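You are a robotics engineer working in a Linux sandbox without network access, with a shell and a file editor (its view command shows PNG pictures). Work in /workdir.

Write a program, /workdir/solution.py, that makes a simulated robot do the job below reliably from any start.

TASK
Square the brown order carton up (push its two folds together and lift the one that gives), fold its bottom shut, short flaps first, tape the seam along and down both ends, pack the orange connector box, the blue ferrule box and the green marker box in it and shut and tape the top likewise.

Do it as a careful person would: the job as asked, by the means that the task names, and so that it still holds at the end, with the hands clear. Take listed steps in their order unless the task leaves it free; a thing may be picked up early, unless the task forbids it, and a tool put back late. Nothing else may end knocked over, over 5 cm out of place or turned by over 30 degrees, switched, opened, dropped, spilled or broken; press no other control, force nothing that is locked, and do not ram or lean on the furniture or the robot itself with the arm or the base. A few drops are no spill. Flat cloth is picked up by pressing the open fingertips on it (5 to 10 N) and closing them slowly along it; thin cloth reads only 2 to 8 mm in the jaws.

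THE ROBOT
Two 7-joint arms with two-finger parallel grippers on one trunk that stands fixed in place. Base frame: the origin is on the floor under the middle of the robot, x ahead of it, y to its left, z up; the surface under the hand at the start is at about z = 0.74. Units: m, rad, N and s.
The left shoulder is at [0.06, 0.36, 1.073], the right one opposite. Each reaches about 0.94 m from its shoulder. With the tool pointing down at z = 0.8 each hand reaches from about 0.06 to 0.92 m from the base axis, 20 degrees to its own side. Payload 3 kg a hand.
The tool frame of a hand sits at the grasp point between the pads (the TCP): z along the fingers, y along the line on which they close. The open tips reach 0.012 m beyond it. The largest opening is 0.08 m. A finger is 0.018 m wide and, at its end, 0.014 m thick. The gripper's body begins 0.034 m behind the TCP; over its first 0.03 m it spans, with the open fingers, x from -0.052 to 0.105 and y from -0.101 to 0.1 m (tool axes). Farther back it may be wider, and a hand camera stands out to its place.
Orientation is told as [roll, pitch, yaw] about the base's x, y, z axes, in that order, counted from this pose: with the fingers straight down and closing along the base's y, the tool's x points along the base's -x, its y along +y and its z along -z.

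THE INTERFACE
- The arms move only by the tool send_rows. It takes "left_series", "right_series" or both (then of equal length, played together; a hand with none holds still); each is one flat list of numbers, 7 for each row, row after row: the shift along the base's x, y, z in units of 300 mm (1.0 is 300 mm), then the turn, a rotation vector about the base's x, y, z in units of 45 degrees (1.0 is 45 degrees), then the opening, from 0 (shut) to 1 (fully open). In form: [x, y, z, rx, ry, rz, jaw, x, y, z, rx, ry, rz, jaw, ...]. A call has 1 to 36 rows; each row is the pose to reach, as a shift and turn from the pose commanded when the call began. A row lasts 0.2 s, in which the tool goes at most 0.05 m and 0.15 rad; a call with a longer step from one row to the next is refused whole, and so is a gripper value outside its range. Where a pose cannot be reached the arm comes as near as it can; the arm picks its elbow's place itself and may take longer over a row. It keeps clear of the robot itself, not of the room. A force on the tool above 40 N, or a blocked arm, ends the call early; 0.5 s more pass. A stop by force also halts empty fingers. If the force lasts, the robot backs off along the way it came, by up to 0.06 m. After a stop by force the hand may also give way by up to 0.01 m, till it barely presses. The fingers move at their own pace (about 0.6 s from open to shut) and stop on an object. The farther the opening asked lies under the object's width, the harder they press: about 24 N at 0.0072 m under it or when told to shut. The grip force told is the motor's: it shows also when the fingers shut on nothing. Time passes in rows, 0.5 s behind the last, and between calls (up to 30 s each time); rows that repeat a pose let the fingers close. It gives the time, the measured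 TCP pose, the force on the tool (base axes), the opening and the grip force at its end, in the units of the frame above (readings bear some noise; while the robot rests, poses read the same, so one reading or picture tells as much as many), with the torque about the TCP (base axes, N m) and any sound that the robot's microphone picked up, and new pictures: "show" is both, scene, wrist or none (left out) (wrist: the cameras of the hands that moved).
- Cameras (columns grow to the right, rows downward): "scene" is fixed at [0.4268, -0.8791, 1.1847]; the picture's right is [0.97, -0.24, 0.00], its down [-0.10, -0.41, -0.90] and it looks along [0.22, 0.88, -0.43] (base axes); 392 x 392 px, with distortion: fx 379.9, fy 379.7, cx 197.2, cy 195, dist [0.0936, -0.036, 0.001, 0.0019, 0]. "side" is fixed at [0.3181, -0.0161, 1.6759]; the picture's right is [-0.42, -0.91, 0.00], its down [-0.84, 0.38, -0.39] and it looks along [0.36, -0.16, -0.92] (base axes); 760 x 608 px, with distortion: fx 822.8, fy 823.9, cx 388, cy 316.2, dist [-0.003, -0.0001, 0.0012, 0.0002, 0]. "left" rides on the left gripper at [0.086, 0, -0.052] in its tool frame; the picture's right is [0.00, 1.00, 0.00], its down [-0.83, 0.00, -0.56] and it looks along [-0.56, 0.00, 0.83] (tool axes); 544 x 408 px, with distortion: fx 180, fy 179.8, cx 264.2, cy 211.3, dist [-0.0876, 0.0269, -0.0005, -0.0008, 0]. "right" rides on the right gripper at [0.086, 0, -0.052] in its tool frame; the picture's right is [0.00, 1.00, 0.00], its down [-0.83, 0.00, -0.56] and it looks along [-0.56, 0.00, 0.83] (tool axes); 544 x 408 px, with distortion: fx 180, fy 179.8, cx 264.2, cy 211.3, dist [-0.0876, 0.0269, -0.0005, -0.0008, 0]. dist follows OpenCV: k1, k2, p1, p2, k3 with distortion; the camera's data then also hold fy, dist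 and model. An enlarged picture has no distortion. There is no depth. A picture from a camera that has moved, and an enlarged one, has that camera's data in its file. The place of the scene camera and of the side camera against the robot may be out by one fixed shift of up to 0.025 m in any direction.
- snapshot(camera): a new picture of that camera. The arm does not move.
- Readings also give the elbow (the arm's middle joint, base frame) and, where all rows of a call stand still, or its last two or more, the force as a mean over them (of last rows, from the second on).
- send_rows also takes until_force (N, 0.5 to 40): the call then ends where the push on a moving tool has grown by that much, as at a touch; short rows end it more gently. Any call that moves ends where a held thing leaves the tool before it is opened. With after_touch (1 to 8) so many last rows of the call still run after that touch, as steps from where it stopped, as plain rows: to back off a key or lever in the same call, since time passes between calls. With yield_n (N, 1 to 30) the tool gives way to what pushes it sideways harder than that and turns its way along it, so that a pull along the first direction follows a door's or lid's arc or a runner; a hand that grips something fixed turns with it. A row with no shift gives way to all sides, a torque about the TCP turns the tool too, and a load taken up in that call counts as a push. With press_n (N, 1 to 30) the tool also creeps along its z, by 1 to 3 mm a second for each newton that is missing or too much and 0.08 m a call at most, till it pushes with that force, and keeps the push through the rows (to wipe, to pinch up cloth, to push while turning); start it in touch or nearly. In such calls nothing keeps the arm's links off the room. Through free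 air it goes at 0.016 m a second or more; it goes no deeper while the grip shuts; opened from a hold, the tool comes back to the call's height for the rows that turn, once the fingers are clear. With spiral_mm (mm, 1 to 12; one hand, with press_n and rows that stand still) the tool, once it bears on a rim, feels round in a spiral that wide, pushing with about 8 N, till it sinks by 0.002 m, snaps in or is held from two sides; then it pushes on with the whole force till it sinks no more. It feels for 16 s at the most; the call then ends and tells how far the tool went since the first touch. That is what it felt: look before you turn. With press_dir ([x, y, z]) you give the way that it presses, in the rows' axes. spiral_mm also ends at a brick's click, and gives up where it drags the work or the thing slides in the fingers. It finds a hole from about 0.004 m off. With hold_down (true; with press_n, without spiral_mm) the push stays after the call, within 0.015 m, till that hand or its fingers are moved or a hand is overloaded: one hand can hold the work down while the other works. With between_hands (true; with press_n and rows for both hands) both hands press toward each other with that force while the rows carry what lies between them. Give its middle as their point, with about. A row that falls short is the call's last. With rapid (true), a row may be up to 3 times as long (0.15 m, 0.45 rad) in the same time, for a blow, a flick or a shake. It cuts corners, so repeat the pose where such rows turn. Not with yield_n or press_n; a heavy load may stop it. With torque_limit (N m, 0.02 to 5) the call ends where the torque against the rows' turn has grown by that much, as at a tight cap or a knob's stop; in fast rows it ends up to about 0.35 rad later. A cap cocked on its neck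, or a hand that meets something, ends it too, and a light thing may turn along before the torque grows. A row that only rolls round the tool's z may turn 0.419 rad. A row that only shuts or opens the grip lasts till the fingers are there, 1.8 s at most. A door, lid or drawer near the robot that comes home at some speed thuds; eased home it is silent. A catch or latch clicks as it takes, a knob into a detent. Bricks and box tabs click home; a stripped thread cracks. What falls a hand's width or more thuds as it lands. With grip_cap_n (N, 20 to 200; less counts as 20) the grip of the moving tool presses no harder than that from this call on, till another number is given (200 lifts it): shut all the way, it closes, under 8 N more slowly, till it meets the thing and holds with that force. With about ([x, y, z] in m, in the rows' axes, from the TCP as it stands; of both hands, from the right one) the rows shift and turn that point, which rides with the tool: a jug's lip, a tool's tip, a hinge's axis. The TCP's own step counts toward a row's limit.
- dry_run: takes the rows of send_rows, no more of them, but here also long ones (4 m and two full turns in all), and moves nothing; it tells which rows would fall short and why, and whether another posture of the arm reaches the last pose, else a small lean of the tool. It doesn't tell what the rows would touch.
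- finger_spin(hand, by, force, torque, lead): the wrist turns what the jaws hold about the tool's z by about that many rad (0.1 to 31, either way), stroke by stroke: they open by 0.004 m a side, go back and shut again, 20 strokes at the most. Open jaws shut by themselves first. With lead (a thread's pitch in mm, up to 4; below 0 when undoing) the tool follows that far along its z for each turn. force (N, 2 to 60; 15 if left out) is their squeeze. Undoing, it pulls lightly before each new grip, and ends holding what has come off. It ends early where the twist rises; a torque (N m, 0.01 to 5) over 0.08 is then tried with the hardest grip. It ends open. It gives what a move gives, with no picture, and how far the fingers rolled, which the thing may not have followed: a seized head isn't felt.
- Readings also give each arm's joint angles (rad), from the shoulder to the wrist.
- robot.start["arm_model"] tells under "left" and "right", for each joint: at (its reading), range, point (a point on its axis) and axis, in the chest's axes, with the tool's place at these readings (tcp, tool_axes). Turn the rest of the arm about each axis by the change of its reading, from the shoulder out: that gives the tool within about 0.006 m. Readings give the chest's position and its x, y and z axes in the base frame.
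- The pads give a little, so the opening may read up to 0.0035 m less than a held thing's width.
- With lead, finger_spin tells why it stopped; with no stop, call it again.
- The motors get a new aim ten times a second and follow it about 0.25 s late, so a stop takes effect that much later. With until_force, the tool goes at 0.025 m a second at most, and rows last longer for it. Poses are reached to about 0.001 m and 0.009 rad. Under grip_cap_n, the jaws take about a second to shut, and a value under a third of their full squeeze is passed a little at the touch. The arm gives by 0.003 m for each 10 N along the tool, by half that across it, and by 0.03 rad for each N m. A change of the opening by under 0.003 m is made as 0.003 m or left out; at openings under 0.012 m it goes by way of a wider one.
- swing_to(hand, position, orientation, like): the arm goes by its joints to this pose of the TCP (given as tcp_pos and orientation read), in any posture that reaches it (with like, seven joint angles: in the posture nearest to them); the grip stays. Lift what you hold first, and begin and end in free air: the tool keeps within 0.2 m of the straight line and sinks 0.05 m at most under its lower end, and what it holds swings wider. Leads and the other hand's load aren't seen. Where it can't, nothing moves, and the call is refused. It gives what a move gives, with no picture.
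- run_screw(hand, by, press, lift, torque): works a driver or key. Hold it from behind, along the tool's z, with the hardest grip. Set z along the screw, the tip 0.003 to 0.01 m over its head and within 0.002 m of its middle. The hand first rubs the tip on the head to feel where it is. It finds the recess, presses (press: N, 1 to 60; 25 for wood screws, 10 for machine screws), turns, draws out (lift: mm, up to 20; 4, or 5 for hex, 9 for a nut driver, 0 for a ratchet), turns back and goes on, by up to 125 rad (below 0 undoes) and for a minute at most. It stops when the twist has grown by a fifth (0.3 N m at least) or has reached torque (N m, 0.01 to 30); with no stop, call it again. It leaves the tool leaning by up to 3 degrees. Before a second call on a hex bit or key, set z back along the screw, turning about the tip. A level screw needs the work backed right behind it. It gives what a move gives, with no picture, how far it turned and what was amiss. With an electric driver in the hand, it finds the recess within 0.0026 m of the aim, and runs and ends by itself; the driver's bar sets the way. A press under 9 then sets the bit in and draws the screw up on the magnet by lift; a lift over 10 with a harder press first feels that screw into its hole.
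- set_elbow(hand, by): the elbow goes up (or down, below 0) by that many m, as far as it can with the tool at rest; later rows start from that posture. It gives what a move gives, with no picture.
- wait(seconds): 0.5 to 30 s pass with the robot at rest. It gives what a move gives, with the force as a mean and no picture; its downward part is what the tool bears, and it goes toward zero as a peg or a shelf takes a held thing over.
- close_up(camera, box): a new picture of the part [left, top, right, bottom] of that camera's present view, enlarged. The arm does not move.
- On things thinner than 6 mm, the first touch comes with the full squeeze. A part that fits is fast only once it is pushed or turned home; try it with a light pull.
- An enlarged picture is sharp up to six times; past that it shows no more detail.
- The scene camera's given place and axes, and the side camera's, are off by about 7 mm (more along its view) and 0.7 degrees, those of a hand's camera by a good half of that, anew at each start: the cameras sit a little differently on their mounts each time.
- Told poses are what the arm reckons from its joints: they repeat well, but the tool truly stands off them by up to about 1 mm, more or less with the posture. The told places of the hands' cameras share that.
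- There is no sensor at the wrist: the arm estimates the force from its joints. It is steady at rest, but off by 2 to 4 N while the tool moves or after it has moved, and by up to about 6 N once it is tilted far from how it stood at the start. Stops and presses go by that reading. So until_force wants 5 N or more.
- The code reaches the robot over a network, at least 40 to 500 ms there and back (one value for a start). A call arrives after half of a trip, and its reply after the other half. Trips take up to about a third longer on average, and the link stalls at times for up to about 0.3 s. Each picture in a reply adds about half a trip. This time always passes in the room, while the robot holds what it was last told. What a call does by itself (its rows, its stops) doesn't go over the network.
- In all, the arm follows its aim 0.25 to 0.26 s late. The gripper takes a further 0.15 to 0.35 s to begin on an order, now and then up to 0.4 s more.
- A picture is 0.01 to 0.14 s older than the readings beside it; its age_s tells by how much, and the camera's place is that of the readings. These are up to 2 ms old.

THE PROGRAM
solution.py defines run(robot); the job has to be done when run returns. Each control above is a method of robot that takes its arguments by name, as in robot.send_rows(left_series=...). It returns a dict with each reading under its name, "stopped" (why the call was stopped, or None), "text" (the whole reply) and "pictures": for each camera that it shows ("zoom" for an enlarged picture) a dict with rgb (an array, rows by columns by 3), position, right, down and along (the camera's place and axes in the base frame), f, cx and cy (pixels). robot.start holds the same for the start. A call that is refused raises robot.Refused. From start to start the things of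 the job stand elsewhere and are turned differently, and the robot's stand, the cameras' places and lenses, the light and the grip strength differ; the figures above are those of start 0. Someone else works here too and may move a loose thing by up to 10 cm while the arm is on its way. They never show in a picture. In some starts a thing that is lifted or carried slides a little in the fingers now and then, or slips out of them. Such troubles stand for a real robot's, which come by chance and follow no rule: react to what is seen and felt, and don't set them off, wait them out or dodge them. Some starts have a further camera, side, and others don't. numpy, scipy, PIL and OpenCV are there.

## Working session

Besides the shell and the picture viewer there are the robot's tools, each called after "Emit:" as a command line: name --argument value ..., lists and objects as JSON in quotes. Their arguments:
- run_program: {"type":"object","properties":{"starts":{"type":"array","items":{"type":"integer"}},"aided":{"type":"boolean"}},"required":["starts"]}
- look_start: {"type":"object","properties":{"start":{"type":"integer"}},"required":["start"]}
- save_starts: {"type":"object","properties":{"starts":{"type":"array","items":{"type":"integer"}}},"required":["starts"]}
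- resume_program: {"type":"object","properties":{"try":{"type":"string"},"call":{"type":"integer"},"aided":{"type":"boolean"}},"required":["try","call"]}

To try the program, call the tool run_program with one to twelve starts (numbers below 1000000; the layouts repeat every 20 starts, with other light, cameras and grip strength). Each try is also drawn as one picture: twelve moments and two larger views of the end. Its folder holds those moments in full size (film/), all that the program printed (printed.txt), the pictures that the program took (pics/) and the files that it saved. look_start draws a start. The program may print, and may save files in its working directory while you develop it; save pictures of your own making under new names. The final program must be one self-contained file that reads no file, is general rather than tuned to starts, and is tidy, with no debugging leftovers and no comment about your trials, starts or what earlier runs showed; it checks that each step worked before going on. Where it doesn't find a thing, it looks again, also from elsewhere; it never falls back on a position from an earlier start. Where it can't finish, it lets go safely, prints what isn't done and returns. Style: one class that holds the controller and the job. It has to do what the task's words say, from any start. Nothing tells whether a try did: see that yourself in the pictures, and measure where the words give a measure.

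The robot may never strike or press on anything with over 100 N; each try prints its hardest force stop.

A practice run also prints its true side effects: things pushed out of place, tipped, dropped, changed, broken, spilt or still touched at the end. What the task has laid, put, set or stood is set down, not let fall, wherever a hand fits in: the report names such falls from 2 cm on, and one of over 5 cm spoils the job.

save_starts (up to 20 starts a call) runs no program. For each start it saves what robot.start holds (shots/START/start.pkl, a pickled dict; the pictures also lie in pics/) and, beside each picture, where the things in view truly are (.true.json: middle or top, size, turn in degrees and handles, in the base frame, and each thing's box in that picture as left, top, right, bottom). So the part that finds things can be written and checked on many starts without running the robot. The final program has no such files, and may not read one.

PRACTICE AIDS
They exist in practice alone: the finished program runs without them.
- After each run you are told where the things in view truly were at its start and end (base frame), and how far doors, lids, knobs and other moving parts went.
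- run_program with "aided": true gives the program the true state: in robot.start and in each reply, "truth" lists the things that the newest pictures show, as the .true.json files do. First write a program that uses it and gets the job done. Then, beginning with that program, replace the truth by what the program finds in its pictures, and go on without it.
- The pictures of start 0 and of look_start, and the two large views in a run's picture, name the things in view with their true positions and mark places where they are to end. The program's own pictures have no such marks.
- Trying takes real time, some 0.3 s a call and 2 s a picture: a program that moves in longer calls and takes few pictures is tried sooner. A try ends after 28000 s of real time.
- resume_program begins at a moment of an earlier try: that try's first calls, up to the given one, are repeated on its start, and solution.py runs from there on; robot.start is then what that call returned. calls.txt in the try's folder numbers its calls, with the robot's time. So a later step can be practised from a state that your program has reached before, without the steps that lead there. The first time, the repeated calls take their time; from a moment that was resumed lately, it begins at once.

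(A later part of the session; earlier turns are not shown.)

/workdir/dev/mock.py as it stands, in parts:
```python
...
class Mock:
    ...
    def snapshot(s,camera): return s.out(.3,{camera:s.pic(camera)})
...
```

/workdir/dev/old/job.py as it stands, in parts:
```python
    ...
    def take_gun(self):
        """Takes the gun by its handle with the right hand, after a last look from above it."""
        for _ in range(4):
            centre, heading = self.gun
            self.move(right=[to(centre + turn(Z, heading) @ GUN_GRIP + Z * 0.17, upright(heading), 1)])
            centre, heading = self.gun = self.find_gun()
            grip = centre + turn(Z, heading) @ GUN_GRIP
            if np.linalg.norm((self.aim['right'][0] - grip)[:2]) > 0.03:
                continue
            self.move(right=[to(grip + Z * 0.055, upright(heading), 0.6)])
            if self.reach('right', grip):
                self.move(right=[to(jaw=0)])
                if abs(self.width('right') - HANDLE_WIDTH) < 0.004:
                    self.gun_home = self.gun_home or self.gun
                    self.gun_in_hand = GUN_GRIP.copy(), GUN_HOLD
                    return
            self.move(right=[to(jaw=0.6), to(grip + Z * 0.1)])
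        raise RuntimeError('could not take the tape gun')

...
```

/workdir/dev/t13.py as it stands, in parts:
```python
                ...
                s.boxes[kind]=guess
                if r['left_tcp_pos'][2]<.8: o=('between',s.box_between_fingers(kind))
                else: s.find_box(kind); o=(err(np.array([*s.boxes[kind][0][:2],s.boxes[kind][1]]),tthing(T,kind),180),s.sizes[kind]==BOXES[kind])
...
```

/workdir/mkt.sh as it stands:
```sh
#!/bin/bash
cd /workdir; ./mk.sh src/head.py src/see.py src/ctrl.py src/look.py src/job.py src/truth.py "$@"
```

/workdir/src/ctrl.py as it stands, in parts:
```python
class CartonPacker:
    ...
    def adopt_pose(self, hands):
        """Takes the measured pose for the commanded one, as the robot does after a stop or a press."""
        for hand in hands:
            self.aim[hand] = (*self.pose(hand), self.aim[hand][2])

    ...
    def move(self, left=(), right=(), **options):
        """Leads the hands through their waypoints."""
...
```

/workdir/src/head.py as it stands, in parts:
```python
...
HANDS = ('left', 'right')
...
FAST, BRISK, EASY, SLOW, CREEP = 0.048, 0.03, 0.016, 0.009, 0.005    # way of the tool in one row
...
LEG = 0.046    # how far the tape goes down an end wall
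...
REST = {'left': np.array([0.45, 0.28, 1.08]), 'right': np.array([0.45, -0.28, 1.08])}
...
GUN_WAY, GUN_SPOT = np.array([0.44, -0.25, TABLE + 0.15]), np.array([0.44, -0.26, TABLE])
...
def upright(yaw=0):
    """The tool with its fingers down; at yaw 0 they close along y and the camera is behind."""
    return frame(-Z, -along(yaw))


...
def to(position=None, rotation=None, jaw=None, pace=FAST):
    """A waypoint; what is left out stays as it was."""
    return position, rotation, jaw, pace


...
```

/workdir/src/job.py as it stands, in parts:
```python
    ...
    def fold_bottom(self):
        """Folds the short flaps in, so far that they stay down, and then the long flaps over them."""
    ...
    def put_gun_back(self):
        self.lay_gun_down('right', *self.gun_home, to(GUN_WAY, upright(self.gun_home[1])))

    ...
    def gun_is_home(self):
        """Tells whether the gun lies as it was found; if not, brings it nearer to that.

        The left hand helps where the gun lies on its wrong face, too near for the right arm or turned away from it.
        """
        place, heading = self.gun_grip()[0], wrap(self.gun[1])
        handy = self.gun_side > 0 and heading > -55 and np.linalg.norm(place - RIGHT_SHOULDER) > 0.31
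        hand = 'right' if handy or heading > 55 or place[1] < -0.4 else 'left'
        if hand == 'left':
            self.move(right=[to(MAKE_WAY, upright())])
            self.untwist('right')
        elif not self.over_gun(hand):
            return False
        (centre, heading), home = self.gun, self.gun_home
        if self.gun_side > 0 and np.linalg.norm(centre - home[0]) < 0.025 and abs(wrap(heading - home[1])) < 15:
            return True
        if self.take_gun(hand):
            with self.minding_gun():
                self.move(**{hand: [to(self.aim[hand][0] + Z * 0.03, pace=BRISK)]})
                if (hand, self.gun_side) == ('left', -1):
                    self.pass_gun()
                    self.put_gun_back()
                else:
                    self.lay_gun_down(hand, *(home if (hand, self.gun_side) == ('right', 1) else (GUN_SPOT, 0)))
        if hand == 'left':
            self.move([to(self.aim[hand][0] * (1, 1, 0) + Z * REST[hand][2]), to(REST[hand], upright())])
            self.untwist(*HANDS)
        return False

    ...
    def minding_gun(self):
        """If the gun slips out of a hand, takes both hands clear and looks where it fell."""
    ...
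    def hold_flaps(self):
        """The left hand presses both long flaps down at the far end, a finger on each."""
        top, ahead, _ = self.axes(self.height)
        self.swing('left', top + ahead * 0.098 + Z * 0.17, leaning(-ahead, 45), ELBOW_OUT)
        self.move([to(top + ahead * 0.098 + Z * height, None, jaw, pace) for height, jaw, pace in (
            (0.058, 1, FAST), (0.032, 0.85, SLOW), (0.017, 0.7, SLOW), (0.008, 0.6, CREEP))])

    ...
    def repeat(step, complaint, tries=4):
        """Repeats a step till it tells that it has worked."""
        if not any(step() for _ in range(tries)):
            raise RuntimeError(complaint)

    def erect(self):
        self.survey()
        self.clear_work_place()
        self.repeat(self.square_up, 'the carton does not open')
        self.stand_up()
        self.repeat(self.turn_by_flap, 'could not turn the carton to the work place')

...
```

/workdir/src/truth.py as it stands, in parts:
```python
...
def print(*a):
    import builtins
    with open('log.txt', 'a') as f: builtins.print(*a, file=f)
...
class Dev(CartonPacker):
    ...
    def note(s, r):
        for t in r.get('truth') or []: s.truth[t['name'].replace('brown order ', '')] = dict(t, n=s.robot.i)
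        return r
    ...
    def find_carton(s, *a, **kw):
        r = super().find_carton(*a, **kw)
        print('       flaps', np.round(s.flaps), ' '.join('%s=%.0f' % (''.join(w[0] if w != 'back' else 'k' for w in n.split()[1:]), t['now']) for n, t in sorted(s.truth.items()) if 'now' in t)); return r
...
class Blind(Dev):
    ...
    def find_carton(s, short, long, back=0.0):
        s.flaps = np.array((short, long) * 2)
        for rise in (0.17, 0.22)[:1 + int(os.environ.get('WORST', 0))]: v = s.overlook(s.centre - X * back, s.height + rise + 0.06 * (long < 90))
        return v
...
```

Emit:
resume_program --try "045_start4" --call 145 --aided true

```text
start 4: the program ran to its end; ended at 367 s after 8 calls; force stops 0; side effects: none; picture: runs/048_start4/film.png
truly, at the start (base frame, m): brown order carton middle [0.61, -0.179, 0.742], turned -79.0 degrees; orange connector box middle [0.464, 0.026, 0.76], turned 154.0 degrees; brown order carton inside top [0.567, -0.188, 0.823], turned -79.0 degrees; blue ferrule box middle [0.75, 0.095, 0.758], turned 93.0 degrees; green marker box middle [0.61, 0.067, 0.756], turned -43.0 degrees; brown order carton back bottom flap middle [0.552, -0.353, 0.751], turned to 0.0 degrees (shut 90.0, open 0.0); brown order carton right bottom flap middle [0.561, -0.382, 0.745], turned to -0.0 degrees (shut 90.0, open 0.0); brown order carton back wall middle [0.641, -0.336, 0.751], turned to 178.0 degrees (shut 90.0, open 0.0); brown order carton front bottom flap middle [0.521, -0.197, 0.742], turned to 0.0 degrees (shut 90.0, open 0.0); blue tape gun middle [0.593, -0.562, 0.769], turned 22.0 degrees; brown order carton left bottom flap middle [0.519, -0.166, 0.748], turned to 0.0 degrees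 (shut 90.0, open 0.0); brown order carton back top flap middle [0.731, -0.318, 0.751], turned to 0.0 degrees (shut 90.0, open 0.0); brown order carton right top flap middle [0.733, -0.348, 0.745], turned to -0.0 degrees (shut 90.0, open 0.0); brown order carton left wall middle [0.605, -0.149, 0.748], turned to 2.0 degrees (shut 90.0, open 0.0); brown order carton front top flap middle [0.7, -0.161, 0.742], turned to 0.0 degrees (shut 90.0, open 0.0); brown order carton left top flap middle [0.69, -0.132, 0.748], turned to 0.0 degrees (shut 90.0, open 0.0)
truly, at the end (base frame, m): brown order carton middle [0.483, 0.033, 0.792], turned -167.0 degrees; orange connector box middle [0.639, 0.324, 0.76], turned 90.0 degrees; brown order carton inside top [0.465, 0.112, 0.748], turned -167.0 degrees; blue ferrule box middle [0.8, 0.327, 0.758], turned 90.0 degrees; green marker box middle [0.719, 0.325, 0.756], turned -90.0 degrees; brown order carton back top flap middle [0.434, 0.218, 0.872], turned to -44.0 degrees (shut 90.0, open 0.0); brown order carton front top flap middle [0.49, 0.005, 0.872], turned to -43.7 degrees (shut 90.0, open 0.0); brown order carton right top flap middle [0.326, 0.079, 0.869], turned to -42.4 degrees (shut 90.0, open 0.0); brown order carton back wall middle [0.44, 0.19, 0.792], turned to 92.4 degrees (shut 90.0, open 0.0); brown order carton left top flap middle [0.598, 0.144, 0.869], turned to -42.9 degrees (shut 90.0, open 0.0); brown order carton right wall middle [0.353, 0.086, 0.792], turned to 87.6 degrees (shut 90.0, open 0.0); brown order carton left wall middle [0.571, 0.137, 0.792], turned to 87.6 degrees (shut 90.0, open 0.0); brown order carton back bottom flap middle [0.45, 0.151, 0.742], turned to 90.1 degrees (shut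 90.0, open 0.0); brown order carton front bottom flap middle [0.474, 0.072, 0.742], turned to 90.2 degrees (shut 90.0, open 0.0); brown order carton right bottom flap middle [0.392, 0.097, 0.746], turned to 89.9 degrees (shut 90.0, open 0.0); brown order carton left bottom flap middle [0.532, 0.126, 0.746], turned to 89.9 degrees (shut 90.0, open 0.0)
truly, parts that move: brown order carton back bottom flap turns from 90 (shut) to 0 (open) degrees: 0 at the start, 0 to 90.2 on the way, 90.1 at the end; brown order carton right bottom flap turns from 90 (shut) to 0 (open) degrees: -0 at the start, -0 to 89.9 on the way, 89.9 at the end; brown order carton back wall turns from 90 (shut) to 0 (open) degrees: 178 at the start, 92.4 to 178 on the way, 92.4 at the end; brown order carton front bottom flap turns from 90 (shut) to 0 (open) degrees: 0 at the start, 0 to 90.2 on the way, 90.2 at the end; brown order carton left bottom flap turns from 90 (shut) to 0 (open) degrees: 0 at the start, 0 to 89.9 on the way, 89.9 at the end; brown order carton back top flap turns from 90 (shut) to 0 (open) degrees: 0 at the start, -44.2 to 0.8 on the way, -44 at the end; brown order carton right top flap turns from 90 (shut) to 0 (open) degrees: -0 at the start, -42.4 to -0 on the way, -42.4 at the end; brown order carton left wall turns from 90 (shut) to 0 (open) degrees: 2 at the start, 2 to 87.6 on the way, 87.6 at the end
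```

```bash
cd /workdir; ./lgs 200 12
```

```text
/workdir/runs/048_start4
#1 t346 overlook<find_carton |l p[0.415 0.28 1.078] |r p[0.415 -0.061 1.078] 
 V1 carton [0.463 0.111] 14.5 d[-2. 1.] -2.7 err[0.1 -1.2] 0.0 age0 [2. 2. 2. -1. 3.] cpu0.1
 flaps [2. 2. -1. 3.] kbf=90 ktf=1 fbf=90 ftf=1 lbf=90 lw=88 rbf=90 
#4 t354 spread_top<<module> |l p[0.444 0.178 0.992] |r p[0.48 0.044 0.993] 
#5 t361 spread_top<<module> |l p[0.558 0.136 0.992] |r p[0.366 0.086 0.992] 
#6 t366 overlook<find_carton |l p[0.412 0.281 1.078] |r p[0.412 -0.059 1.079] 
 V2 carton [0.461 0.111] 13.1 d[-2. -0.] -1.5 err[-1. -0.7] -0.1 age0 [2. -45. -44. -41. -45.] cpu0.1
 flaps [-45. -44. -41. -45.] kbf=90 ktf=-44 fbf=90 ftf=-44 lbf=90 ltf=-43 lw=88 rbf=90 rtf=-42 
True
```

```bash
cd /workdir; sed -i 's/handy or heading > 55/handy or heading > 40/' src/job.py; cat > dev/y3.py <<'E'

class _Drops(Dev):
    """Lets the gun go at chosen rows, to practise the recovery."""
    left = None
    def send(s, series, **kw):
        if s.left is None or 'right' not in series: return super().send(series, **kw)
        n = len(series['right']) // 7
        if s.left > n: s.left -= n; return super().send(series, **kw)
        k, s.left = s.left, None; m = min(n, k + 2)
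        cut = {h: list(v[:7 * m]) for h, v in series.items()}
        for i in range(max(k - 2, 0), m): cut['right'][7 * i + 6] = 0.5
        try: super().send(cut, **kw)
        finally: s.adopt_pose(HANDS)
        raise InterruptedError('right hand')
    def run(s):
        rng = np.random.default_rng(int(os.getcwd().split('start')[-1].split('/')[0]) if 'start' in os.getcwd() else int(1e4 * s.reading['left_tcp_pos'][0]))
        s.erect(); s.fold_bottom(); seam = s.on_seam
        for cycle in range(7):
            s.repeat(s.shift, 'shift', 6); s.move(right=[to(REST['right'])]); s.hold_flaps()
            s.repeat(partial(s.take_gun, 'right'), 'take')
            back = cycle % 3 == 2; row = int(rng.integers(3, 27) if back else rng.integers(8, 27))
            out = [to(s.aim['right'][0] + Z * 0.05, pace=BRISK), to(GUN_WAY), seam(0.05, 0.045, 115, aside=0.15), seam(0.02, 0.04, 112)]
            with s.minding_gun():
                if back:
                    s.move(right=out + [seam(0.14, 0.04, 120), seam(0.14, -LEG, 129)]); s.left = row
                    s.move([to(s.aim['left'][0] + Z * .1)], [seam(0.15, -LEG, 130, EASY), seam(0.15, 0.01, 105), seam(0.08, 0.02, 120, aside=0.17)]); s.put_gun_back()
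                else:
                    s.left = row; s.move(right=out); s.move(right=[to()] * 8)
                print('no drop'); s.left = None
            t = s.truth['blue tape gun']; print('DROP', cycle, 'back' if back else 'out', row, '->', t['centre'], t['yaw'], t['tilt'], 'seen', s.gun_side); s.robot.snapshot(camera='scene')
            s.repeat(s.gun_is_home, 'home', 10); print('HOME', s.robot.i)
            s.move(right=[to(REST['right'], upright())]); s.find_carton(90, 50)
def run(robot):
    d = _Drops(robot)
    try: d.run()
    except d.failures as e:
        print('FAILED', e)
        for c in ('scene', 'right'): d.note(robot.snapshot(camera=c))
        print(d.truth['blue tape gun'])
E
./mkt.sh dev/y3.py
```

```text
(no output)
```

Emit:
run_program --starts '[0,1,3,6,9,14,16,19]' --aided true

```text
start 0: the program ran to its end; ended at 212 s after 99 calls; force stops 0; side effects: none; picture: runs/049_start0/film.png
truly, at the start (base frame, m): brown order carton middle [0.609, -0.175, 0.742], turned -64.0 degrees; orange connector box middle [0.516, 0.024, 0.76], turned -54.0 degrees; brown order carton inside top [0.569, -0.194, 0.823], turned -64.0 degrees; blue ferrule box middle [0.56, 0.158, 0.758], turned -9.0 degrees; green marker box middle [0.681, 0.165, 0.756], turned 85.0 degrees; brown order carton back bottom flap middle [0.598, -0.358, 0.751], turned to 0.0 degrees (shut 90.0, open 0.0); brown order carton right bottom flap middle [0.615, -0.384, 0.745], turned to -0.0 degrees (shut 90.0, open 0.0); brown order carton front bottom flap middle [0.527, -0.215, 0.742], turned to 0.0 degrees (shut 90.0, open 0.0); brown order carton left bottom flap middle [0.517, -0.186, 0.748], turned to 0.0 degrees (shut 90.0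, open 0.0); brown order carton back wall middle [0.68, -0.318, 0.751], turned to 178.0 degrees (shut 90.0, open 0.0); brown order carton right wall middle [0.693, -0.345, 0.745], turned to 2.0 degrees (shut 90.0, open 0.0); brown order carton left wall middle [0.595, -0.148, 0.748], turned to 2.0 degrees (shut 90.0, open 0.0); blue tape gun middle [0.522, -0.616, 0.769], turned 23.0 degrees; brown order carton back top flap middle [0.761, -0.277, 0.751], turned to 0.0 degrees (shut 90.0, open 0.0); brown order carton right top flap middle [0.771, -0.306, 0.745], turned to -0.0 degrees (shut 90.0, open 0.0); brown order carton front top flap middle [0.691, -0.134, 0.742], turned to 0.0 degrees (shut 90.0, open 0.0)
truly, at the end (base frame, m): brown order carton middle [0.473, 0.208, 0.871], turned -168.0 degrees; orange connector box middle [0.64, 0.324, 0.76], turned -90.0 degrees; brown order carton inside top [0.489, 0.128, 0.916], turned -168.0 degrees; blue ferrule box middle [0.72, 0.323, 0.758], turned -90.0 degrees; green marker box middle [0.799, 0.324, 0.756], turned 90.0 degrees; brown order carton front bottom flap middle [0.479, 0.176, 0.946], turned to 53.3 degrees (shut 90.0, open 0.0); brown order carton right bottom flap middle [0.417, 0.111, 0.918], turned to 89.7 degrees (shut 90.0, open 0.0); brown order carton left bottom flap middle [0.555, 0.143, 0.918], turned to 89.7 degrees (shut 90.0, open 0.0); brown order carton back bottom flap middle [0.493, 0.078, 0.946], turned to 53.3 degrees (shut 90.0, open 0.0); brown order carton right wall middle [0.377, 0.104, 0.871], turned to 87.6 degrees (shut 90.0, open 0.0); brown order carton left wall middle [0.596, 0.15, 0.871], turned to 87.6 degrees (shut 90.0, open 0.0); brown order carton front top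 flap middle [0.473, 0.206, 0.78], turned to 2.0 degrees (shut 90.0, open 0.0); brown order carton back wall middle [0.5, 0.046, 0.871], turned to 92.4 degrees (shut 90.0, open 0.0); brown order carton right top flap middle [0.377, 0.104, 0.784], turned to -0.0 degrees (shut 90.0, open 0.0); brown order carton left top flap middle [0.596, 0.15, 0.784], turned to 0.0 degrees (shut 90.0, open 0.0); brown order carton back top flap middle [0.5, 0.046, 0.78], turned to 0.1 degrees (shut 90.0, open 0.0)
truly, parts that move: brown order carton back bottom flap turns from 90 (shut) to 0 (open) degrees: 0 at the start, 0 to 90.4 on the way, 53.3 at the end; brown order carton right bottom flap turns from 90 (shut) to 0 (open) degrees: -0 at the start, -0 to 165.2 on the way, 89.7 at the end; brown order carton front bottom flap turns from 90 (shut) to 0 (open) degrees: 0 at the start, -0.1 to 90.3 on the way, 53.3 at the end; brown order carton left bottom flap turns from 90 (shut) to 0 (open) degrees: 0 at the start, 0 to 165.8 on the way, 89.7 at the end; brown order carton back wall turns from 90 (shut) to 0 (open) degrees: 178 at the start, 89.7 to 178 on the way, 92.4 at the end; brown order carton right wall turns from 90 (shut) to 0 (open) degrees: 2 at the start, 2 to 90.3 on the way, 87.6 at the end; brown order carton left wall turns from 90 (shut) to 0 (open) degrees: 2 at the start, 2 to 90.3 on the way, 87.6 at the end; brown order carton back top flap turns from 90 (shut) to 0 (open) degrees: 0 at the start, -1.3 to 1.3 on the way, 0.1 at the end

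start 1: the program ran to its end; ended at 312 s after 128 calls; force stops 0; side effects: none; picture: runs/049_start1/film.png
truly, at the start (base frame, m): brown order carton middle [0.449, -0.208, 0.742], turned -78.0 degrees; orange connector box middle [0.398, -0.019, 0.76], turned -126.0 degrees; brown order carton inside top [0.406, -0.218, 0.823], turned -78.0 degrees; blue ferrule box middle [0.451, 0.182, 0.758], turned -149.0 degrees; green marker box middle [0.678, 0.03, 0.756], turned 113.0 degrees; brown order carton back wall middle [0.484, -0.364, 0.751], turned to 178.0 degrees (shut 90.0, open 0.0); brown order carton back bottom flap middle [0.395, -0.384, 0.751], turned to 0.0 degrees (shut 90.0, open 0.0); brown order carton right wall middle [0.491, -0.394, 0.745], turned to 2.0 degrees (shut 90.0, open 0.0); brown order carton back top flap middle [0.573, -0.344, 0.751], turned to 0.0 degrees (shut 90.0, open 0.0); brown order carton left wall middle [0.443, -0.178, 0.748], turned to 2.0 degrees (shut 90.0, open 0.0); brown order carton front bottom flap middle [0.36, -0.228, 0.742], turned to 0.0 degrees (shut 90.0, open 0.0); brown order carton right bottom flap middle [0.405, -0.412, 0.745], turned to -0.0 degrees (shut 90.0, open 0.0); brown order carton left bottom flap middle [0.358, -0.197, 0.748], turned to 0.0 degrees (shut 90.0, open 0.0); brown order carton front top flap middle [0.539, -0.188, 0.742], turned to 0.0 degrees (shut 90.0, open 0.0); brown order carton right top flap middle [0.576, -0.374, 0.745], turned to -0.0 degrees (shut 90.0, open 0.0); brown order carton left top flap middle [0.528, -0.16, 0.748], turned to 0.0 degrees (shut 90.0, open 0.0)
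truly, at the end (base frame, m): brown order carton middle [0.471, 0.217, 0.871], turned -169.0 degrees; orange connector box middle [0.641, 0.327, 0.76], turned -90.0 degrees; brown order carton inside top [0.487, 0.137, 0.916], turned -169.0 degrees; blue ferrule box middle [0.721, 0.324, 0.758], turned -90.0 degrees; green marker box middle [0.8, 0.326, 0.756], turned 90.0 degrees; brown order carton front bottom flap middle [0.478, 0.185, 0.946], turned to 53.3 degrees (shut 90.0, open 0.0); brown order carton right bottom flap middle [0.414, 0.121, 0.919], turned to 89.5 degrees (shut 90.0, open 0.0); brown order carton left bottom flap middle [0.553, 0.151, 0.918], turned to 89.6 degrees (shut 90.0, open 0.0); brown order carton back bottom flap middle [0.49, 0.087, 0.946], turned to 53.3 degrees (shut 90.0, open 0.0); brown order carton right wall middle [0.374, 0.115, 0.871], turned to 87.6 degrees (shut 90.0, open 0.0); brown order carton left wall middle [0.594, 0.158, 0.871], turned to 87.6 degrees (shut 90.0, open 0.0); brown order carton front top flap middle [0.471, 0.216, 0.78], turned to 2.0 degrees (shut 90.0, open 0.0); brown order carton back wall middle [0.496, 0.055, 0.871], turned to 92.4 degrees (shut 90.0, open 0.0); blue tape gun middle [0.359, -0.017, 0.784], turned 0.0 degrees; brown order carton right top flap middle [0.374, 0.115, 0.784], turned to -0.0 degrees (shut 90.0, open 0.0); brown order carton left top flap middle [0.594, 0.158, 0.784], turned to 0.0 degrees (shut 90.0, open 0.0)
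truly, parts that move: brown order carton back wall turns from 90 (shut) to 0 (open) degrees: 178 at the start, 90.1 to 178 on the way, 92.4 at the end; brown order carton back bottom flap turns from 90 (shut) to 0 (open) degrees: 0 at the start, -0.8 to 90.3 on the way, 53.3 at the end; brown order carton right wall turns from 90 (shut) to 0 (open) degrees: 2 at the start, 2 to 89.9 on the way, 87.6 at the end; brown order carton back top flap turns from 90 (shut) to 0 (open) degrees: 0 at the start, -0.4 to 1.1 on the way, 0 at the end; brown order carton left wall turns from 90 (shut) to 0 (open) degrees: 2 at the start, 2 to 89.9 on the way, 87.6 at the end; brown order carton front bottom flap turns from 90 (shut) to 0 (open) degrees: 0 at the start, -1 to 90.3 on the way, 53.3 at the end; brown order carton right bottom flap turns from 90 (shut) to 0 (open) degrees: -0 at the start, -0 to 164.1 on the way, 89.5 at the end; brown order carton left bottom flap turns from 90 (shut) to 0 (open) degrees: 0 at the start, 0 to 167.6 on the way, 89.6 at the end

start 3: the program ran to its end; ended at 185 s after 91 calls; force stops 0; side effects: none; picture: runs/049_start3/film.png
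truly, at the start (base frame, m): brown order carton middle [0.379, -0.024, 0.742], turned -72.0 degrees; orange connector box middle [0.366, 0.286, 0.76], turned -137.0 degrees; brown order carton inside top [0.336, -0.038, 0.823], turned -72.0 degrees; blue ferrule box middle [0.354, 0.166, 0.758], turned -137.0 degrees; green marker box middle [0.596, 0.235, 0.756], turned 120.0 degrees; carton leaflet middle [0.786, -0.177, 0.873], turned -101.0 degrees; brown order carton back top flap middle [0.514, -0.149, 0.751], turned to 0.0 degrees (shut 90.0, open 0.0); brown order carton back wall middle [0.427, -0.177, 0.751], turned to 178.0 degrees (shut 90.0, open 0.0); blue tape gun middle [0.45, -0.421, 0.769], turned 5.0 degrees; brown order carton front top flap middle [0.466, 0.003, 0.742], turned to 0.0 degrees (shut 90.0, open 0.0); brown order carton back bottom flap middle [0.34, -0.204, 0.751], turned to 0.0 degrees (shut 90.0, open 0.0); brown order carton left top flap middle [0.453, 0.031, 0.748], turned to 0.0 degrees (shut 90.0, open 0.0); brown order carton left wall middle [0.37, 0.005, 0.748], turned to 2.0 degrees (shut 90.0, open 0.0)
truly, at the end (base frame, m): brown order carton middle [0.471, 0.208, 0.871], turned -166.0 degrees; orange connector box middle [0.722, 0.326, 0.76], turned -90.0 degrees; brown order carton inside top [0.492, 0.129, 0.916], turned -166.0 degrees; blue ferrule box middle [0.641, 0.324, 0.758], turned -90.0 degrees; green marker box middle [0.801, 0.327, 0.756], turned 90.0 degrees; brown order carton front bottom flap middle [0.479, 0.177, 0.946], turned to 53.3 degrees (shut 90.0, open 0.0); brown order carton left bottom flap middle [0.557, 0.148, 0.919], turned to 89.5 degrees (shut 90.0, open 0.0); brown order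 carton right bottom flap middle [0.42, 0.109, 0.917], turned to 91.5 degrees (shut 90.0, open 0.0); brown order carton back bottom flap middle [0.498, 0.08, 0.946], turned to 53.3 degrees (shut 90.0, open 0.0); brown order carton left wall middle [0.597, 0.156, 0.871], turned to 87.6 degrees (shut 90.0, open 0.0); brown order carton right wall middle [0.38, 0.1, 0.871], turned to 87.6 degrees (shut 90.0, open 0.0); brown order carton front top flap middle [0.471, 0.207, 0.78], turned to 1.9 degrees (shut 90.0, open 0.0); brown order carton back wall middle [0.506, 0.048, 0.871], turned to 92.4 degrees (shut 90.0, open 0.0); brown order carton left top flap middle [0.597, 0.156, 0.784], turned to 0.0 degrees (shut 90.0, open 0.0); brown order carton right top flap middle [0.38, 0.101, 0.784], turned to 0.0 degrees (shut 90.0, open 0.0); brown order carton back top flap middle [0.506, 0.048, 0.78], turned to -0.4 degrees (shut 90.0, open 0.0)
truly, parts that move: brown order carton back top flap turns from 90 (shut) to 0 (open) degrees: 0 at the start, -1.3 to 1.1 on the way, -0.4 at the end; brown order carton back wall turns from 90 (shut) to 0 (open) degrees: 178 at the start, 89.8 to 178 on the way, 92.4 at the end; brown order carton front top flap turns from 90 (shut) to 0 (open) degrees: 0 at the start, 0 to 1.9 on the way, 1.9 at the end; brown order carton back bottom flap turns from 90 (shut) to 0 (open) degrees: 0 at the start, -0.4 to 90.3 on the way, 53.3 at the end; brown order carton left top flap turns from 90 (shut) to 0 (open) degrees: 0 at the start, 0 to 0 on the way, 0 at the end; brown order carton left wall turns from 90 (shut) to 0 (open) degrees: 2 at the start, 2 to 90.2 on the way, 87.6 at the end; brown order carton left bottom flap turns from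 90 (shut) to 0 (open) degrees: 0 at the start, 0 to 164.9 on the way, 89.5 at the end; brown order carton front bottom flap turns from 90 (shut) to 0 (open) degrees: 0 at the start, -0.6 to 90.3 on the way, 53.3 at the end

start 6: the program ran to its end; ended at 176 s after 89 calls; force stops 0; side effects: none; picture: runs/049_start6/film.png
truly, at the start (base frame, m): brown order carton middle [0.505, -0.017, 0.742], turned -87.0 degrees; orange connector box middle [0.522, 0.329, 0.76], turned -110.0 degrees; brown order carton inside top [0.461, -0.019, 0.823], turned -87.0 degrees; blue ferrule box middle [0.697, 0.145, 0.758], turned -54.0 degrees; green marker box middle [0.494, 0.196, 0.756], turned -126.0 degrees; brown order carton back top flap middle [0.604, -0.172, 0.751], turned to 0.0 degrees (shut 90.0, open 0.0); brown order carton back wall middle [0.513, -0.176, 0.751], turned to 178.0 degrees (shut 90.0, open 0.0); blue tape gun middle [0.585, -0.375, 0.769], turned 28.0 degrees; carton leaflet middle [0.925, -0.11, 0.873], turned -93.0 degrees; brown order carton front top flap middle [0.596, -0.012, 0.742], turned to 0.0 degrees (shut 90.0, open 0.0); brown order carton left top flap middle [0.591, 0.018, 0.748], turned to 0.0 degrees (shut 90.0, open 0.0); brown order carton left wall middle [0.504, 0.014, 0.748], turned to 2.0 degrees (shut 90.0, open 0.0); brown order carton back bottom flap middle [0.422, -0.181, 0.751], turned to 0.0 degrees (shut 90.0, open 0.0); brown order carton left bottom flap middle [0.416, 0.009, 0.748], turned to 0.0 degrees (shut 90.0, open 0.0); brown order carton front bottom flap middle [0.414, -0.021, 0.742], turned to 0.0 degrees (shut 90.0, open 0.0)
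truly, at the end (base frame, m): brown order carton middle [0.472, 0.21, 0.871], turned -167.0 degrees; orange connector box middle [0.723, 0.326, 0.76], turned -90.0 degrees; brown order carton inside top [0.49, 0.131, 0.916], turned -167.0 degrees; blue ferrule box middle [0.799, 0.323, 0.758], turned -90.0 degrees; green marker box middle [0.639, 0.326, 0.756], turned -90.0 degrees; brown order carton front bottom flap middle [0.479, 0.179, 0.946], turned to 53.2 degrees (shut 90.0, open 0.0); brown order carton left bottom flap middle [0.556, 0.147, 0.918], turned to 90.0 degrees (shut 90.0, open 0.0); brown order carton right bottom flap middle [0.417, 0.113, 0.918], turned to 90.0 degrees (shut 90.0, open 0.0); brown order carton back bottom flap middle [0.494, 0.081, 0.946], turned to 53.2 degrees (shut 90.0, open 0.0); brown order carton right wall middle [0.378, 0.105, 0.871], turned to 87.6 degrees (shut 90.0, open 0.0); brown order carton left wall middle [0.596, 0.155, 0.871], turned to 87.6 degrees (shut 90.0, open 0.0); brown order carton front top flap middle [0.472, 0.209, 0.78], turned to 2.1 degrees (shut 90.0, open 0.0); brown order carton back wall middle [0.502, 0.05, 0.871], turned to 92.4 degrees (shut 90.0, open 0.0); brown order carton right top flap middle [0.377, 0.105, 0.784], turned to 0.0 degrees (shut 90.0, open 0.0); brown order carton left top flap middle [0.596, 0.155, 0.784], turned to 0.0 degrees (shut 90.0, open 0.0); brown order carton back top flap middle [0.502, 0.049, 0.78], turned to -0.4 degrees (shut 90.0, open 0.0)
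truly, parts that move: brown order carton back top flap turns from 90 (shut) to 0 (open) degrees: 0 at the start, -1.4 to 0.8 on the way, -0.4 at the end; brown order carton back wall turns from 90 (shut) to 0 (open) degrees: 178 at the start, 89.9 to 178 on the way, 92.4 at the end; brown order carton front top flap turns from 90 (shut) to 0 (open) degrees: 0 at the start, 0 to 2.1 on the way, 2.1 at the end; brown order carton left top flap turns from 90 (shut) to 0 (open) degrees: 0 at the start, 0 to 0 on the way, 0 at the end; brown order carton left wall turns from 90 (shut) to 0 (open) degrees: 2 at the start, 2 to 90.1 on the way, 87.6 at the end; brown order carton back bottom flap turns from 90 (shut) to 0 (open) degrees: 0 at the start, -0.3 to 90.3 on the way, 53.2 at the end; brown order carton left bottom flap turns from 90 (shut) to 0 (open) degrees: 0 at the start, 0 to 165.9 on the way, 90 at the end; brown order carton front bottom flap turns from 90 (shut) to 0 (open) degrees: 0 at the start, -0.3 to 90.3 on the way, 53.2 at the end

start 9: the program ran to its end; ended at 244 s after 120 calls; force stops 0; side effects: none; picture: runs/049_start9/film.png
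truly, at the start (base frame, m): brown order carton middle [0.442, -0.21, 0.742], turned -63.0 degrees; orange connector box middle [0.319, 0.001, 0.76], turned 57.0 degrees; brown order carton inside top [0.402, -0.23, 0.823], turned -63.0 degrees; blue ferrule box middle [0.42, -0.011, 0.758], turned 67.0 degrees; green marker box middle [0.567, 0.019, 0.756], turned 128.0 degrees; brown order carton back wall middle [0.514, -0.352, 0.751], turned to 178.0 degrees (shut 90.0, open 0.0); brown order carton right wall middle [0.528, -0.379, 0.745], turned to 2.0 degrees (shut 90.0, open 0.0); brown order carton back bottom flap middle [0.433, -0.394, 0.751], turned to 0.0 degrees (shut 90.0, open 0.0); brown order carton right bottom flap middle [0.45, -0.419, 0.745], turned to -0.0 degrees (shut 90.0, open 0.0); brown order carton back top flap middle [0.596, -0.311, 0.751], turned to 0.0 degrees (shut 90.0, open 0.0); brown order carton right top flap middle [0.606, -0.339, 0.745], turned to -0.0 degrees (shut 90.0, open 0.0); blue tape gun middle [0.439, -0.593, 0.769], turned 17.0 degrees; brown order carton front bottom flap middle [0.36, -0.251, 0.742], turned to 0.0 degrees (shut 90.0, open 0.0); brown order carton left wall middle [0.428, -0.183, 0.748], turned to 2.0 degrees (shut 90.0, open 0.0); carton leaflet middle [0.777, -0.247, 0.873], turned -83.0 degrees; brown order carton front top flap middle [0.523, -0.168, 0.742], turned to 0.0 degrees (shut 90.0, open 0.0)
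truly, at the end (base frame, m): brown order carton middle [0.473, 0.212, 0.871], turned -168.0 degrees; orange connector box middle [0.64, 0.326, 0.76], turned 91.0 degrees; brown order carton inside top [0.49, 0.132, 0.916], turned -168.0 degrees; blue ferrule box middle [0.72, 0.325, 0.758], turned 90.0 degrees; green marker box middle [0.8, 0.325, 0.756], turned 90.0 degrees; brown order carton front bottom flap middle [0.48, 0.18, 0.946], turned to 53.3 degrees (shut 90.0, open 0.0); brown order carton right bottom flap middle [0.418, 0.114, 0.919], turned to 89.5 degrees (shut 90.0, open 0.0); brown order carton left bottom flap middle [0.556, 0.148, 0.919], turned to 89.6 degrees (shut 90.0, open 0.0); brown order carton back bottom flap middle [0.494, 0.082, 0.946], turned to 53.3 degrees (shut 90.0, open 0.0); brown order carton right wall middle [0.378, 0.107, 0.871], turned to 87.6 degrees (shut 90.0, open 0.0); brown order carton left wall middle [0.596, 0.155, 0.871], turned to 87.6 degrees (shut 90.0, open 0.0); brown order carton front top flap middle [0.473, 0.21, 0.78], turned to 2.2 degrees (shut 90.0, open 0.0); brown order carton back wall middle [0.501, 0.05, 0.871], turned to 92.4 degrees (shut 90.0, open 0.0); brown order carton right top flap middle [0.378, 0.107, 0.784], turned to -0.0 degrees (shut 90.0, open 0.0); brown order carton left top flap middle [0.596, 0.155, 0.784], turned to 0.0 degrees (shut 90.0, open 0.0); brown order carton back top flap middle [0.501, 0.05, 0.78], turned to 0.0 degrees (shut 90.0, open 0.0)
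truly, parts that move: brown order carton back wall turns from 90 (shut) to 0 (open) degrees: 178 at the start, 89.7 to 178 on the way, 92.4 at the end; brown order carton right wall turns from 90 (shut) to 0 (open) degrees: 2 at the start, 2 to 90.3 on the way, 87.6 at the end; brown order carton back bottom flap turns from 90 (shut) to 0 (open) degrees: 0 at the start, -0.4 to 90.3 on the way, 53.3 at the end; brown order carton right bottom flap turns from 90 (shut) to 0 (open) degrees: -0 at the start, -0 to 166.5 on the way, 89.5 at the end; brown order carton back top flap turns from 90 (shut) to 0 (open) degrees: 0 at the start, -1.4 to 1.3 on the way, 0 at the end; brown order carton right top flap turns from 90 (shut) to 0 (open) degrees: -0 at the start, -0 to -0 on the way, -0 at the end; brown order carton front bottom flap turns from 90 (shut) to 0 (open) degrees: 0 at the start, -0.4 to 90.3 on the way, 53.3 at the end; brown order carton left wall turns from 90 (shut) to 0 (open) degrees: 2 at the start, 2 to 90.3 on the way, 87.6 at the end

start 14: the program ran to its end; ended at 266 s after 122 calls; force stops 0; side effects: none; picture: runs/049_start14/film.png
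truly, at the start (base frame, m): brown order carton middle [0.567, -0.196, 0.742], turned -134.0 degrees; orange connector box middle [0.608, 0.02, 0.76], turned -108.0 degrees; brown order carton inside top [0.535, -0.165, 0.823], turned -134.0 degrees; blue ferrule box middle [0.426, 0.015, 0.758], turned 54.0 degrees; green marker box middle [0.624, 0.167, 0.756], turned -179.0 degrees; brown order carton back wall middle [0.456, -0.311, 0.751], turned to 178.0 degrees (shut 90.0, open 0.0); brown order carton back bottom flap middle [0.39, -0.248, 0.751], turned to 0.0 degrees (shut 90.0, open 0.0); brown order carton right bottom flap middle [0.372, -0.272, 0.745], turned to -0.0 degrees (shut 90.0, open 0.0); brown order carton back top flap middle [0.522, -0.375, 0.751], turned to 0.0 degrees (shut 90.0, open 0.0); brown order carton front bottom flap middle [0.501, -0.133, 0.742], turned to 0.0 degrees (shut 90.0, open 0.0); brown order carton left wall middle [0.588, -0.175, 0.748], turned to 2.0 degrees (shut 90.0, open 0.0); brown order carton left bottom flap middle [0.525, -0.114, 0.748], turned to 0.0 degrees (shut 90.0, open 0.0); brown order carton front top flap middle [0.633, -0.26, 0.742], turned to 0.0 degrees (shut 90.0, open 0.0); brown order carton left top flap middle [0.651, -0.235, 0.748], turned to 0.0 degrees (shut 90.0, open 0.0); blue tape gun middle [0.576, -0.559, 0.769], turned -12.0 degrees
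truly, at the end (base frame, m): brown order carton middle [0.478, 0.214, 0.871], turned -166.0 degrees; orange connector box middle [0.721, 0.329, 0.76], turned -90.0 degrees; brown order carton inside top [0.497, 0.134, 0.916], turned -166.0 degrees; blue ferrule box middle [0.639, 0.328, 0.758], turned 90.0 degrees; green marker box middle [0.799, 0.328, 0.756], turned 90.0 degrees; brown order carton front bottom flap middle [0.485, 0.182, 0.946], turned to 53.3 degrees (shut 90.0, open 0.0); brown order carton right bottom flap middle [0.425, 0.115, 0.918], turned to 89.7 degrees (shut 90.0, open 0.0); brown order carton left bottom flap middle [0.563, 0.152, 0.918], turned to 89.7 degrees (shut 90.0, open 0.0); brown order carton back bottom flap middle [0.503, 0.085, 0.946], turned to 53.3 degrees (shut 90.0, open 0.0); brown order carton right wall middle [0.385, 0.107, 0.871], turned to 87.6 degrees (shut 90.0, open 0.0); brown order carton left wall middle [0.603, 0.16, 0.871], turned to 87.6 degrees (shut 90.0, open 0.0); brown order carton front top flap middle [0.478, 0.212, 0.78], turned to 2.1 degrees (shut 90.0, open 0.0); brown order carton back wall middle [0.511, 0.053, 0.871], turned to 92.4 degrees (shut 90.0, open 0.0); brown order carton right top flap middle [0.385, 0.107, 0.784], turned to -0.0 degrees (shut 90.0, open 0.0); brown order carton left top flap middle [0.603, 0.16, 0.784], turned to 0.0 degrees (shut 90.0, open 0.0); brown order carton back top flap middle [0.511, 0.053, 0.78], turned to -0.2 degrees (shut 90.0, open 0.0)
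truly, parts that move: brown order carton back wall turns from 90 (shut) to 0 (open) degrees: 178 at the start, 90.1 to 178 on the way, 92.4 at the end; brown order carton back bottom flap turns from 90 (shut) to 0 (open) degrees: 0 at the start, 0 to 90.3 on the way, 53.3 at the end; brown order carton right bottom flap turns from 90 (shut) to 0 (open) degrees: -0 at the start, -0 to 163.4 on the way, 89.7 at the end; brown order carton back top flap turns from 90 (shut) to 0 (open) degrees: 0 at the start, -0.3 to 2.3 on the way, -0.2 at the end; brown order carton front bottom flap turns from 90 (shut) to 0 (open) degrees: 0 at the start, 0 to 90.3 on the way, 53.3 at the end; brown order carton left wall turns from 90 (shut) to 0 (open) degrees: 2 at the start, 2 to 89.9 on the way, 87.6 at the end; brown order carton left bottom flap turns from 90 (shut) to 0 (open) degrees: 0 at the start, 0 to 167.1 on the way, 89.7 at the end; brown order carton front top flap turns from 90 (shut) to 0 (open) degrees: 0 at the start, -0.7 to 2.1 on the way, 2.1 at the end

start 16: the program ran to its end; ended at 261 s after 126 calls; force stops 1, the hardest at 40 N; side effects: oc carton back bottom is still touched; picture: runs/049_start16/film.png
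truly, at the start (base frame, m): brown order carton middle [0.484, -0.185, 0.742], turned -108.0 degrees; orange connector box middle [0.308, 0.077, 0.76], turned -113.0 degrees; brown order carton inside top [0.442, -0.172, 0.823], turned -108.0 degrees; blue ferrule box middle [0.615, 0.023, 0.758], turned 81.0 degrees; green marker box middle [0.472, 0.118, 0.756], turned 180.0 degrees; brown order carton back top flap middle [0.523, -0.365, 0.751], turned to 0.0 degrees (shut 90.0, open 0.0); brown order carton back wall middle [0.436, -0.338, 0.751], turned to 178.0 degrees (shut 90.0, open 0.0); brown order carton front top flap middle [0.572, -0.213, 0.742], turned to 0.0 degrees (shut 90.0, open 0.0); brown order carton back bottom flap middle [0.349, -0.31, 0.751], turned to 0.0 degrees (shut 90.0, open 0.0); brown order carton left top flap middle [0.577, -0.183, 0.748], turned to 0.0 degrees (shut 90.0, open 0.0); brown order carton right bottom flap middle [0.343, -0.34, 0.745], turned to -0.0 degrees (shut 90.0, open 0.0); brown order carton left wall middle [0.494, -0.157, 0.748], turned to 2.0 degrees (shut 90.0, open 0.0); carton leaflet middle [0.799, -0.28, 0.873], turned -90.0 degrees; brown order carton front bottom flap middle [0.397, -0.158, 0.742], turned to 0.0 degrees (shut 90.0, open 0.0); blue tape gun middle [0.424, -0.616, 0.769], turned 10.0 degrees; brown order carton left bottom flap middle [0.41, -0.13, 0.748], turned to 0.0 degrees (shut 90.0, open 0.0)
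truly, at the end (base frame, m): brown order carton middle [0.428, 0.213, 0.872], turned -147.0 degrees; orange connector box middle [0.64, 0.33, 0.76], turned -90.0 degrees; brown order carton inside top [0.473, 0.145, 0.916], turned -147.0 degrees; blue ferrule box middle [0.801, 0.329, 0.758], turned 90.0 degrees; green marker box middle [0.72, 0.327, 0.756], turned 90.0 degrees; brown order carton right wall middle [0.377, 0.082, 0.871], turned to 87.6 degrees (shut 90.0, open 0.0); brown order carton right bottom flap middle [0.411, 0.103, 0.917], turned to 91.6 degrees (shut 90.0, open 0.0); brown order carton back wall middle [0.512, 0.073, 0.872], turned to 92.4 degrees (shut 90.0, open 0.0); brown order carton right top flap middle [0.377, 0.082, 0.784], turned to 0.8 degrees (shut 90.0, open 0.0); brown order carton back bottom flap middle [0.49, 0.107, 0.923], turned to 88.4 degrees (shut 90.0, open 0.0); blue tape gun middle [0.48, -0.022, 0.767], turned 18.0 degrees; brown order carton back top flap middle [0.512, 0.074, 0.78], turned to 1.8 degrees (shut 90.0, open 0.0); brown order carton front bottom flap middle [0.446, 0.186, 0.947], turned to 53.0 degrees (shut 90.0, open 0.0); brown order carton left bottom flap middle [0.529, 0.183, 0.918], turned to 90.8 degrees (shut 90.0, open 0.0); brown order carton front top flap middle [0.429, 0.213, 0.78], turned to 0.7 degrees (shut 90.0, open 0.0); brown order carton left wall middle [0.564, 0.204, 0.872], turned to 87.6 degrees (shut 90.0, open 0.0)
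truly, parts that move: brown order carton back top flap turns from 90 (shut) to 0 (open) degrees: 0 at the start, -0.9 to 13.1 on the way, 1.8 at the end; brown order carton back wall turns from 90 (shut) to 0 (open) degrees: 178 at the start, 90.5 to 178 on the way, 92.4 at the end; brown order carton front top flap turns from 90 (shut) to 0 (open) degrees: 0 at the start, 0 to 2.1 on the way, 0.7 at the end; brown order carton back bottom flap turns from 90 (shut) to 0 (open) degrees: 0 at the start, -0.3 to 90.3 on the way, 88.4 at the end; brown order carton left top flap turns from 90 (shut) to 0 (open) degrees: 0 at the start, -0.5 to 0 on the way, -0.5 at the end; brown order carton right bottom flap turns from 90 (shut) to 0 (open) degrees: -0 at the start, -0 to 165 on the way, 91.6 at the end; brown order carton left wall turns from 90 (shut) to 0 (open) degrees: 2 at the start, 2 to 89.5 on the way, 87.6 at the end; brown order carton front bottom flap turns from 90 (shut) to 0 (open) degrees: 0 at the start, -0.5 to 90.3 on the way, 53 at the end

start 19: the program ran to its end; ended at 202 s after 97 calls; force stops 0; side effects: none; picture: runs/049_start19/film.png
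truly, at the start (base frame, m): orange connector box middle [0.404, 0.239, 0.76], turned 95.0 degrees; brown order carton inside top [0.409, -0.012, 0.823], turned -10.0 degrees; blue ferrule box middle [0.719, 0.178, 0.758], turned -4.0 degrees; green marker box middle [0.567, 0.216, 0.756], turned 36.0 degrees; brown order carton back bottom flap middle [0.559, -0.085, 0.751], turned to 0.0 degrees (shut 90.0, open 0.0); brown order carton right bottom flap middle [0.589, -0.086, 0.745], turned to -0.0 degrees (shut 90.0, open 0.0); brown order carton left top flap middle [0.402, 0.124, 0.748], turned to 0.0 degrees (shut 90.0, open 0.0); brown order carton back wall middle [0.574, 0.005, 0.751], turned to 178.0 degrees (shut 90.0, open 0.0); brown order carton front top flap middle [0.432, 0.122, 0.742], turned to 0.0 degrees (shut 90.0, open 0.0); brown order carton front bottom flap middle [0.401, -0.058, 0.742], turned to 0.0 degrees (shut 90.0, open 0.0); brown order carton left bottom flap middle [0.372, -0.049, 0.748], turned to 0.0 degrees (shut 90.0, open 0.0); brown order carton right wall middle [0.604, 0.0, 0.745], turned to 2.0 degrees (shut 90.0, open 0.0); blue tape gun middle [0.507, -0.33, 0.769], turned 30.0 degrees; brown order carton left wall middle [0.387, 0.037, 0.748], turned to 2.0 degrees (shut 90.0, open 0.0); brown order carton back top flap middle [0.59, 0.095, 0.751], turned to 0.0 degrees (shut 90.0, open 0.0); brown order carton right top flap middle [0.619, 0.086, 0.745], turned to -0.0 degrees (shut 90.0, open 0.0)
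truly, at the end (base frame, m): brown order carton middle [0.474, 0.208, 0.871], turned -166.0 degrees; orange connector box middle [0.641, 0.327, 0.76], turned 90.0 degrees; brown order carton inside top [0.494, 0.129, 0.916], turned -166.0 degrees; blue ferrule box middle [0.801, 0.326, 0.758], turned -90.0 degrees; green marker box middle [0.721, 0.325, 0.756], turned 90.0 degrees; brown order carton front bottom flap middle [0.482, 0.177, 0.946], turned to 53.3 degrees (shut 90.0, open 0.0); brown order carton left bottom flap middle [0.559, 0.146, 0.915], turned to 94.2 degrees (shut 90.0, open 0.0); brown order carton right bottom flap middle [0.421, 0.11, 0.915], turned to 95.1 degrees (shut 90.0, open 0.0); brown order carton back bottom flap middle [0.499, 0.08, 0.946], turned to 53.3 degrees (shut 90.0, open 0.0); brown order carton right wall middle [0.382, 0.102, 0.871], turned to 87.6 degrees (shut 90.0, open 0.0); brown order carton left wall middle [0.599, 0.154, 0.871], turned to 87.6 degrees (shut 90.0, open 0.0); brown order carton front top flap middle [0.475, 0.207, 0.78], turned to 2.1 degrees (shut 90.0, open 0.0); brown order carton back wall middle [0.507, 0.048, 0.871], turned to 92.4 degrees (shut 90.0, open 0.0); brown order carton right top flap middle [0.382, 0.102, 0.784], turned to 0.0 degrees (shut 90.0, open 0.0); brown order carton left top flap middle [0.599, 0.154, 0.784], turned to 0.2 degrees (shut 90.0, open 0.0); brown order carton back top flap middle [0.507, 0.048, 0.78], turned to -0.3 degrees (shut 90.0, open 0.0)
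truly, parts that move: brown order carton back bottom flap turns from 90 (shut) to 0 (open) degrees: 0 at the start, 0 to 90.4 on the way, 53.3 at the end; brown order carton right bottom flap turns from 90 (shut) to 0 (open) degrees: -0 at the start, -0.1 to 165.7 on the way, 95.1 at the end; brown order carton left top flap turns from 90 (shut) to 0 (open) degrees: 0 at the start, 0 to 0.4 on the way, 0.2 at the end; brown order carton back wall turns from 90 (shut) to 0 (open) degrees: 178 at the start, 90 to 178 on the way, 92.4 at the end; brown order carton front top flap turns from 90 (shut) to 0 (open) degrees: 0 at the start, 0 to 2.1 on the way, 2.1 at the end; brown order carton front bottom flap turns from 90 (shut) to 0 (open) degrees: 0 at the start, 0 to 90.4 on the way, 53.3 at the end; brown order carton left bottom flap turns from 90 (shut) to 0 (open) degrees: 0 at the start, 0 to 166.5 on the way, 94.2 at the end; brown order carton right wall turns from 90 (shut) to 0 (open) degrees: 2 at the start, 2 to 90 on the way, 87.6 at the end
```

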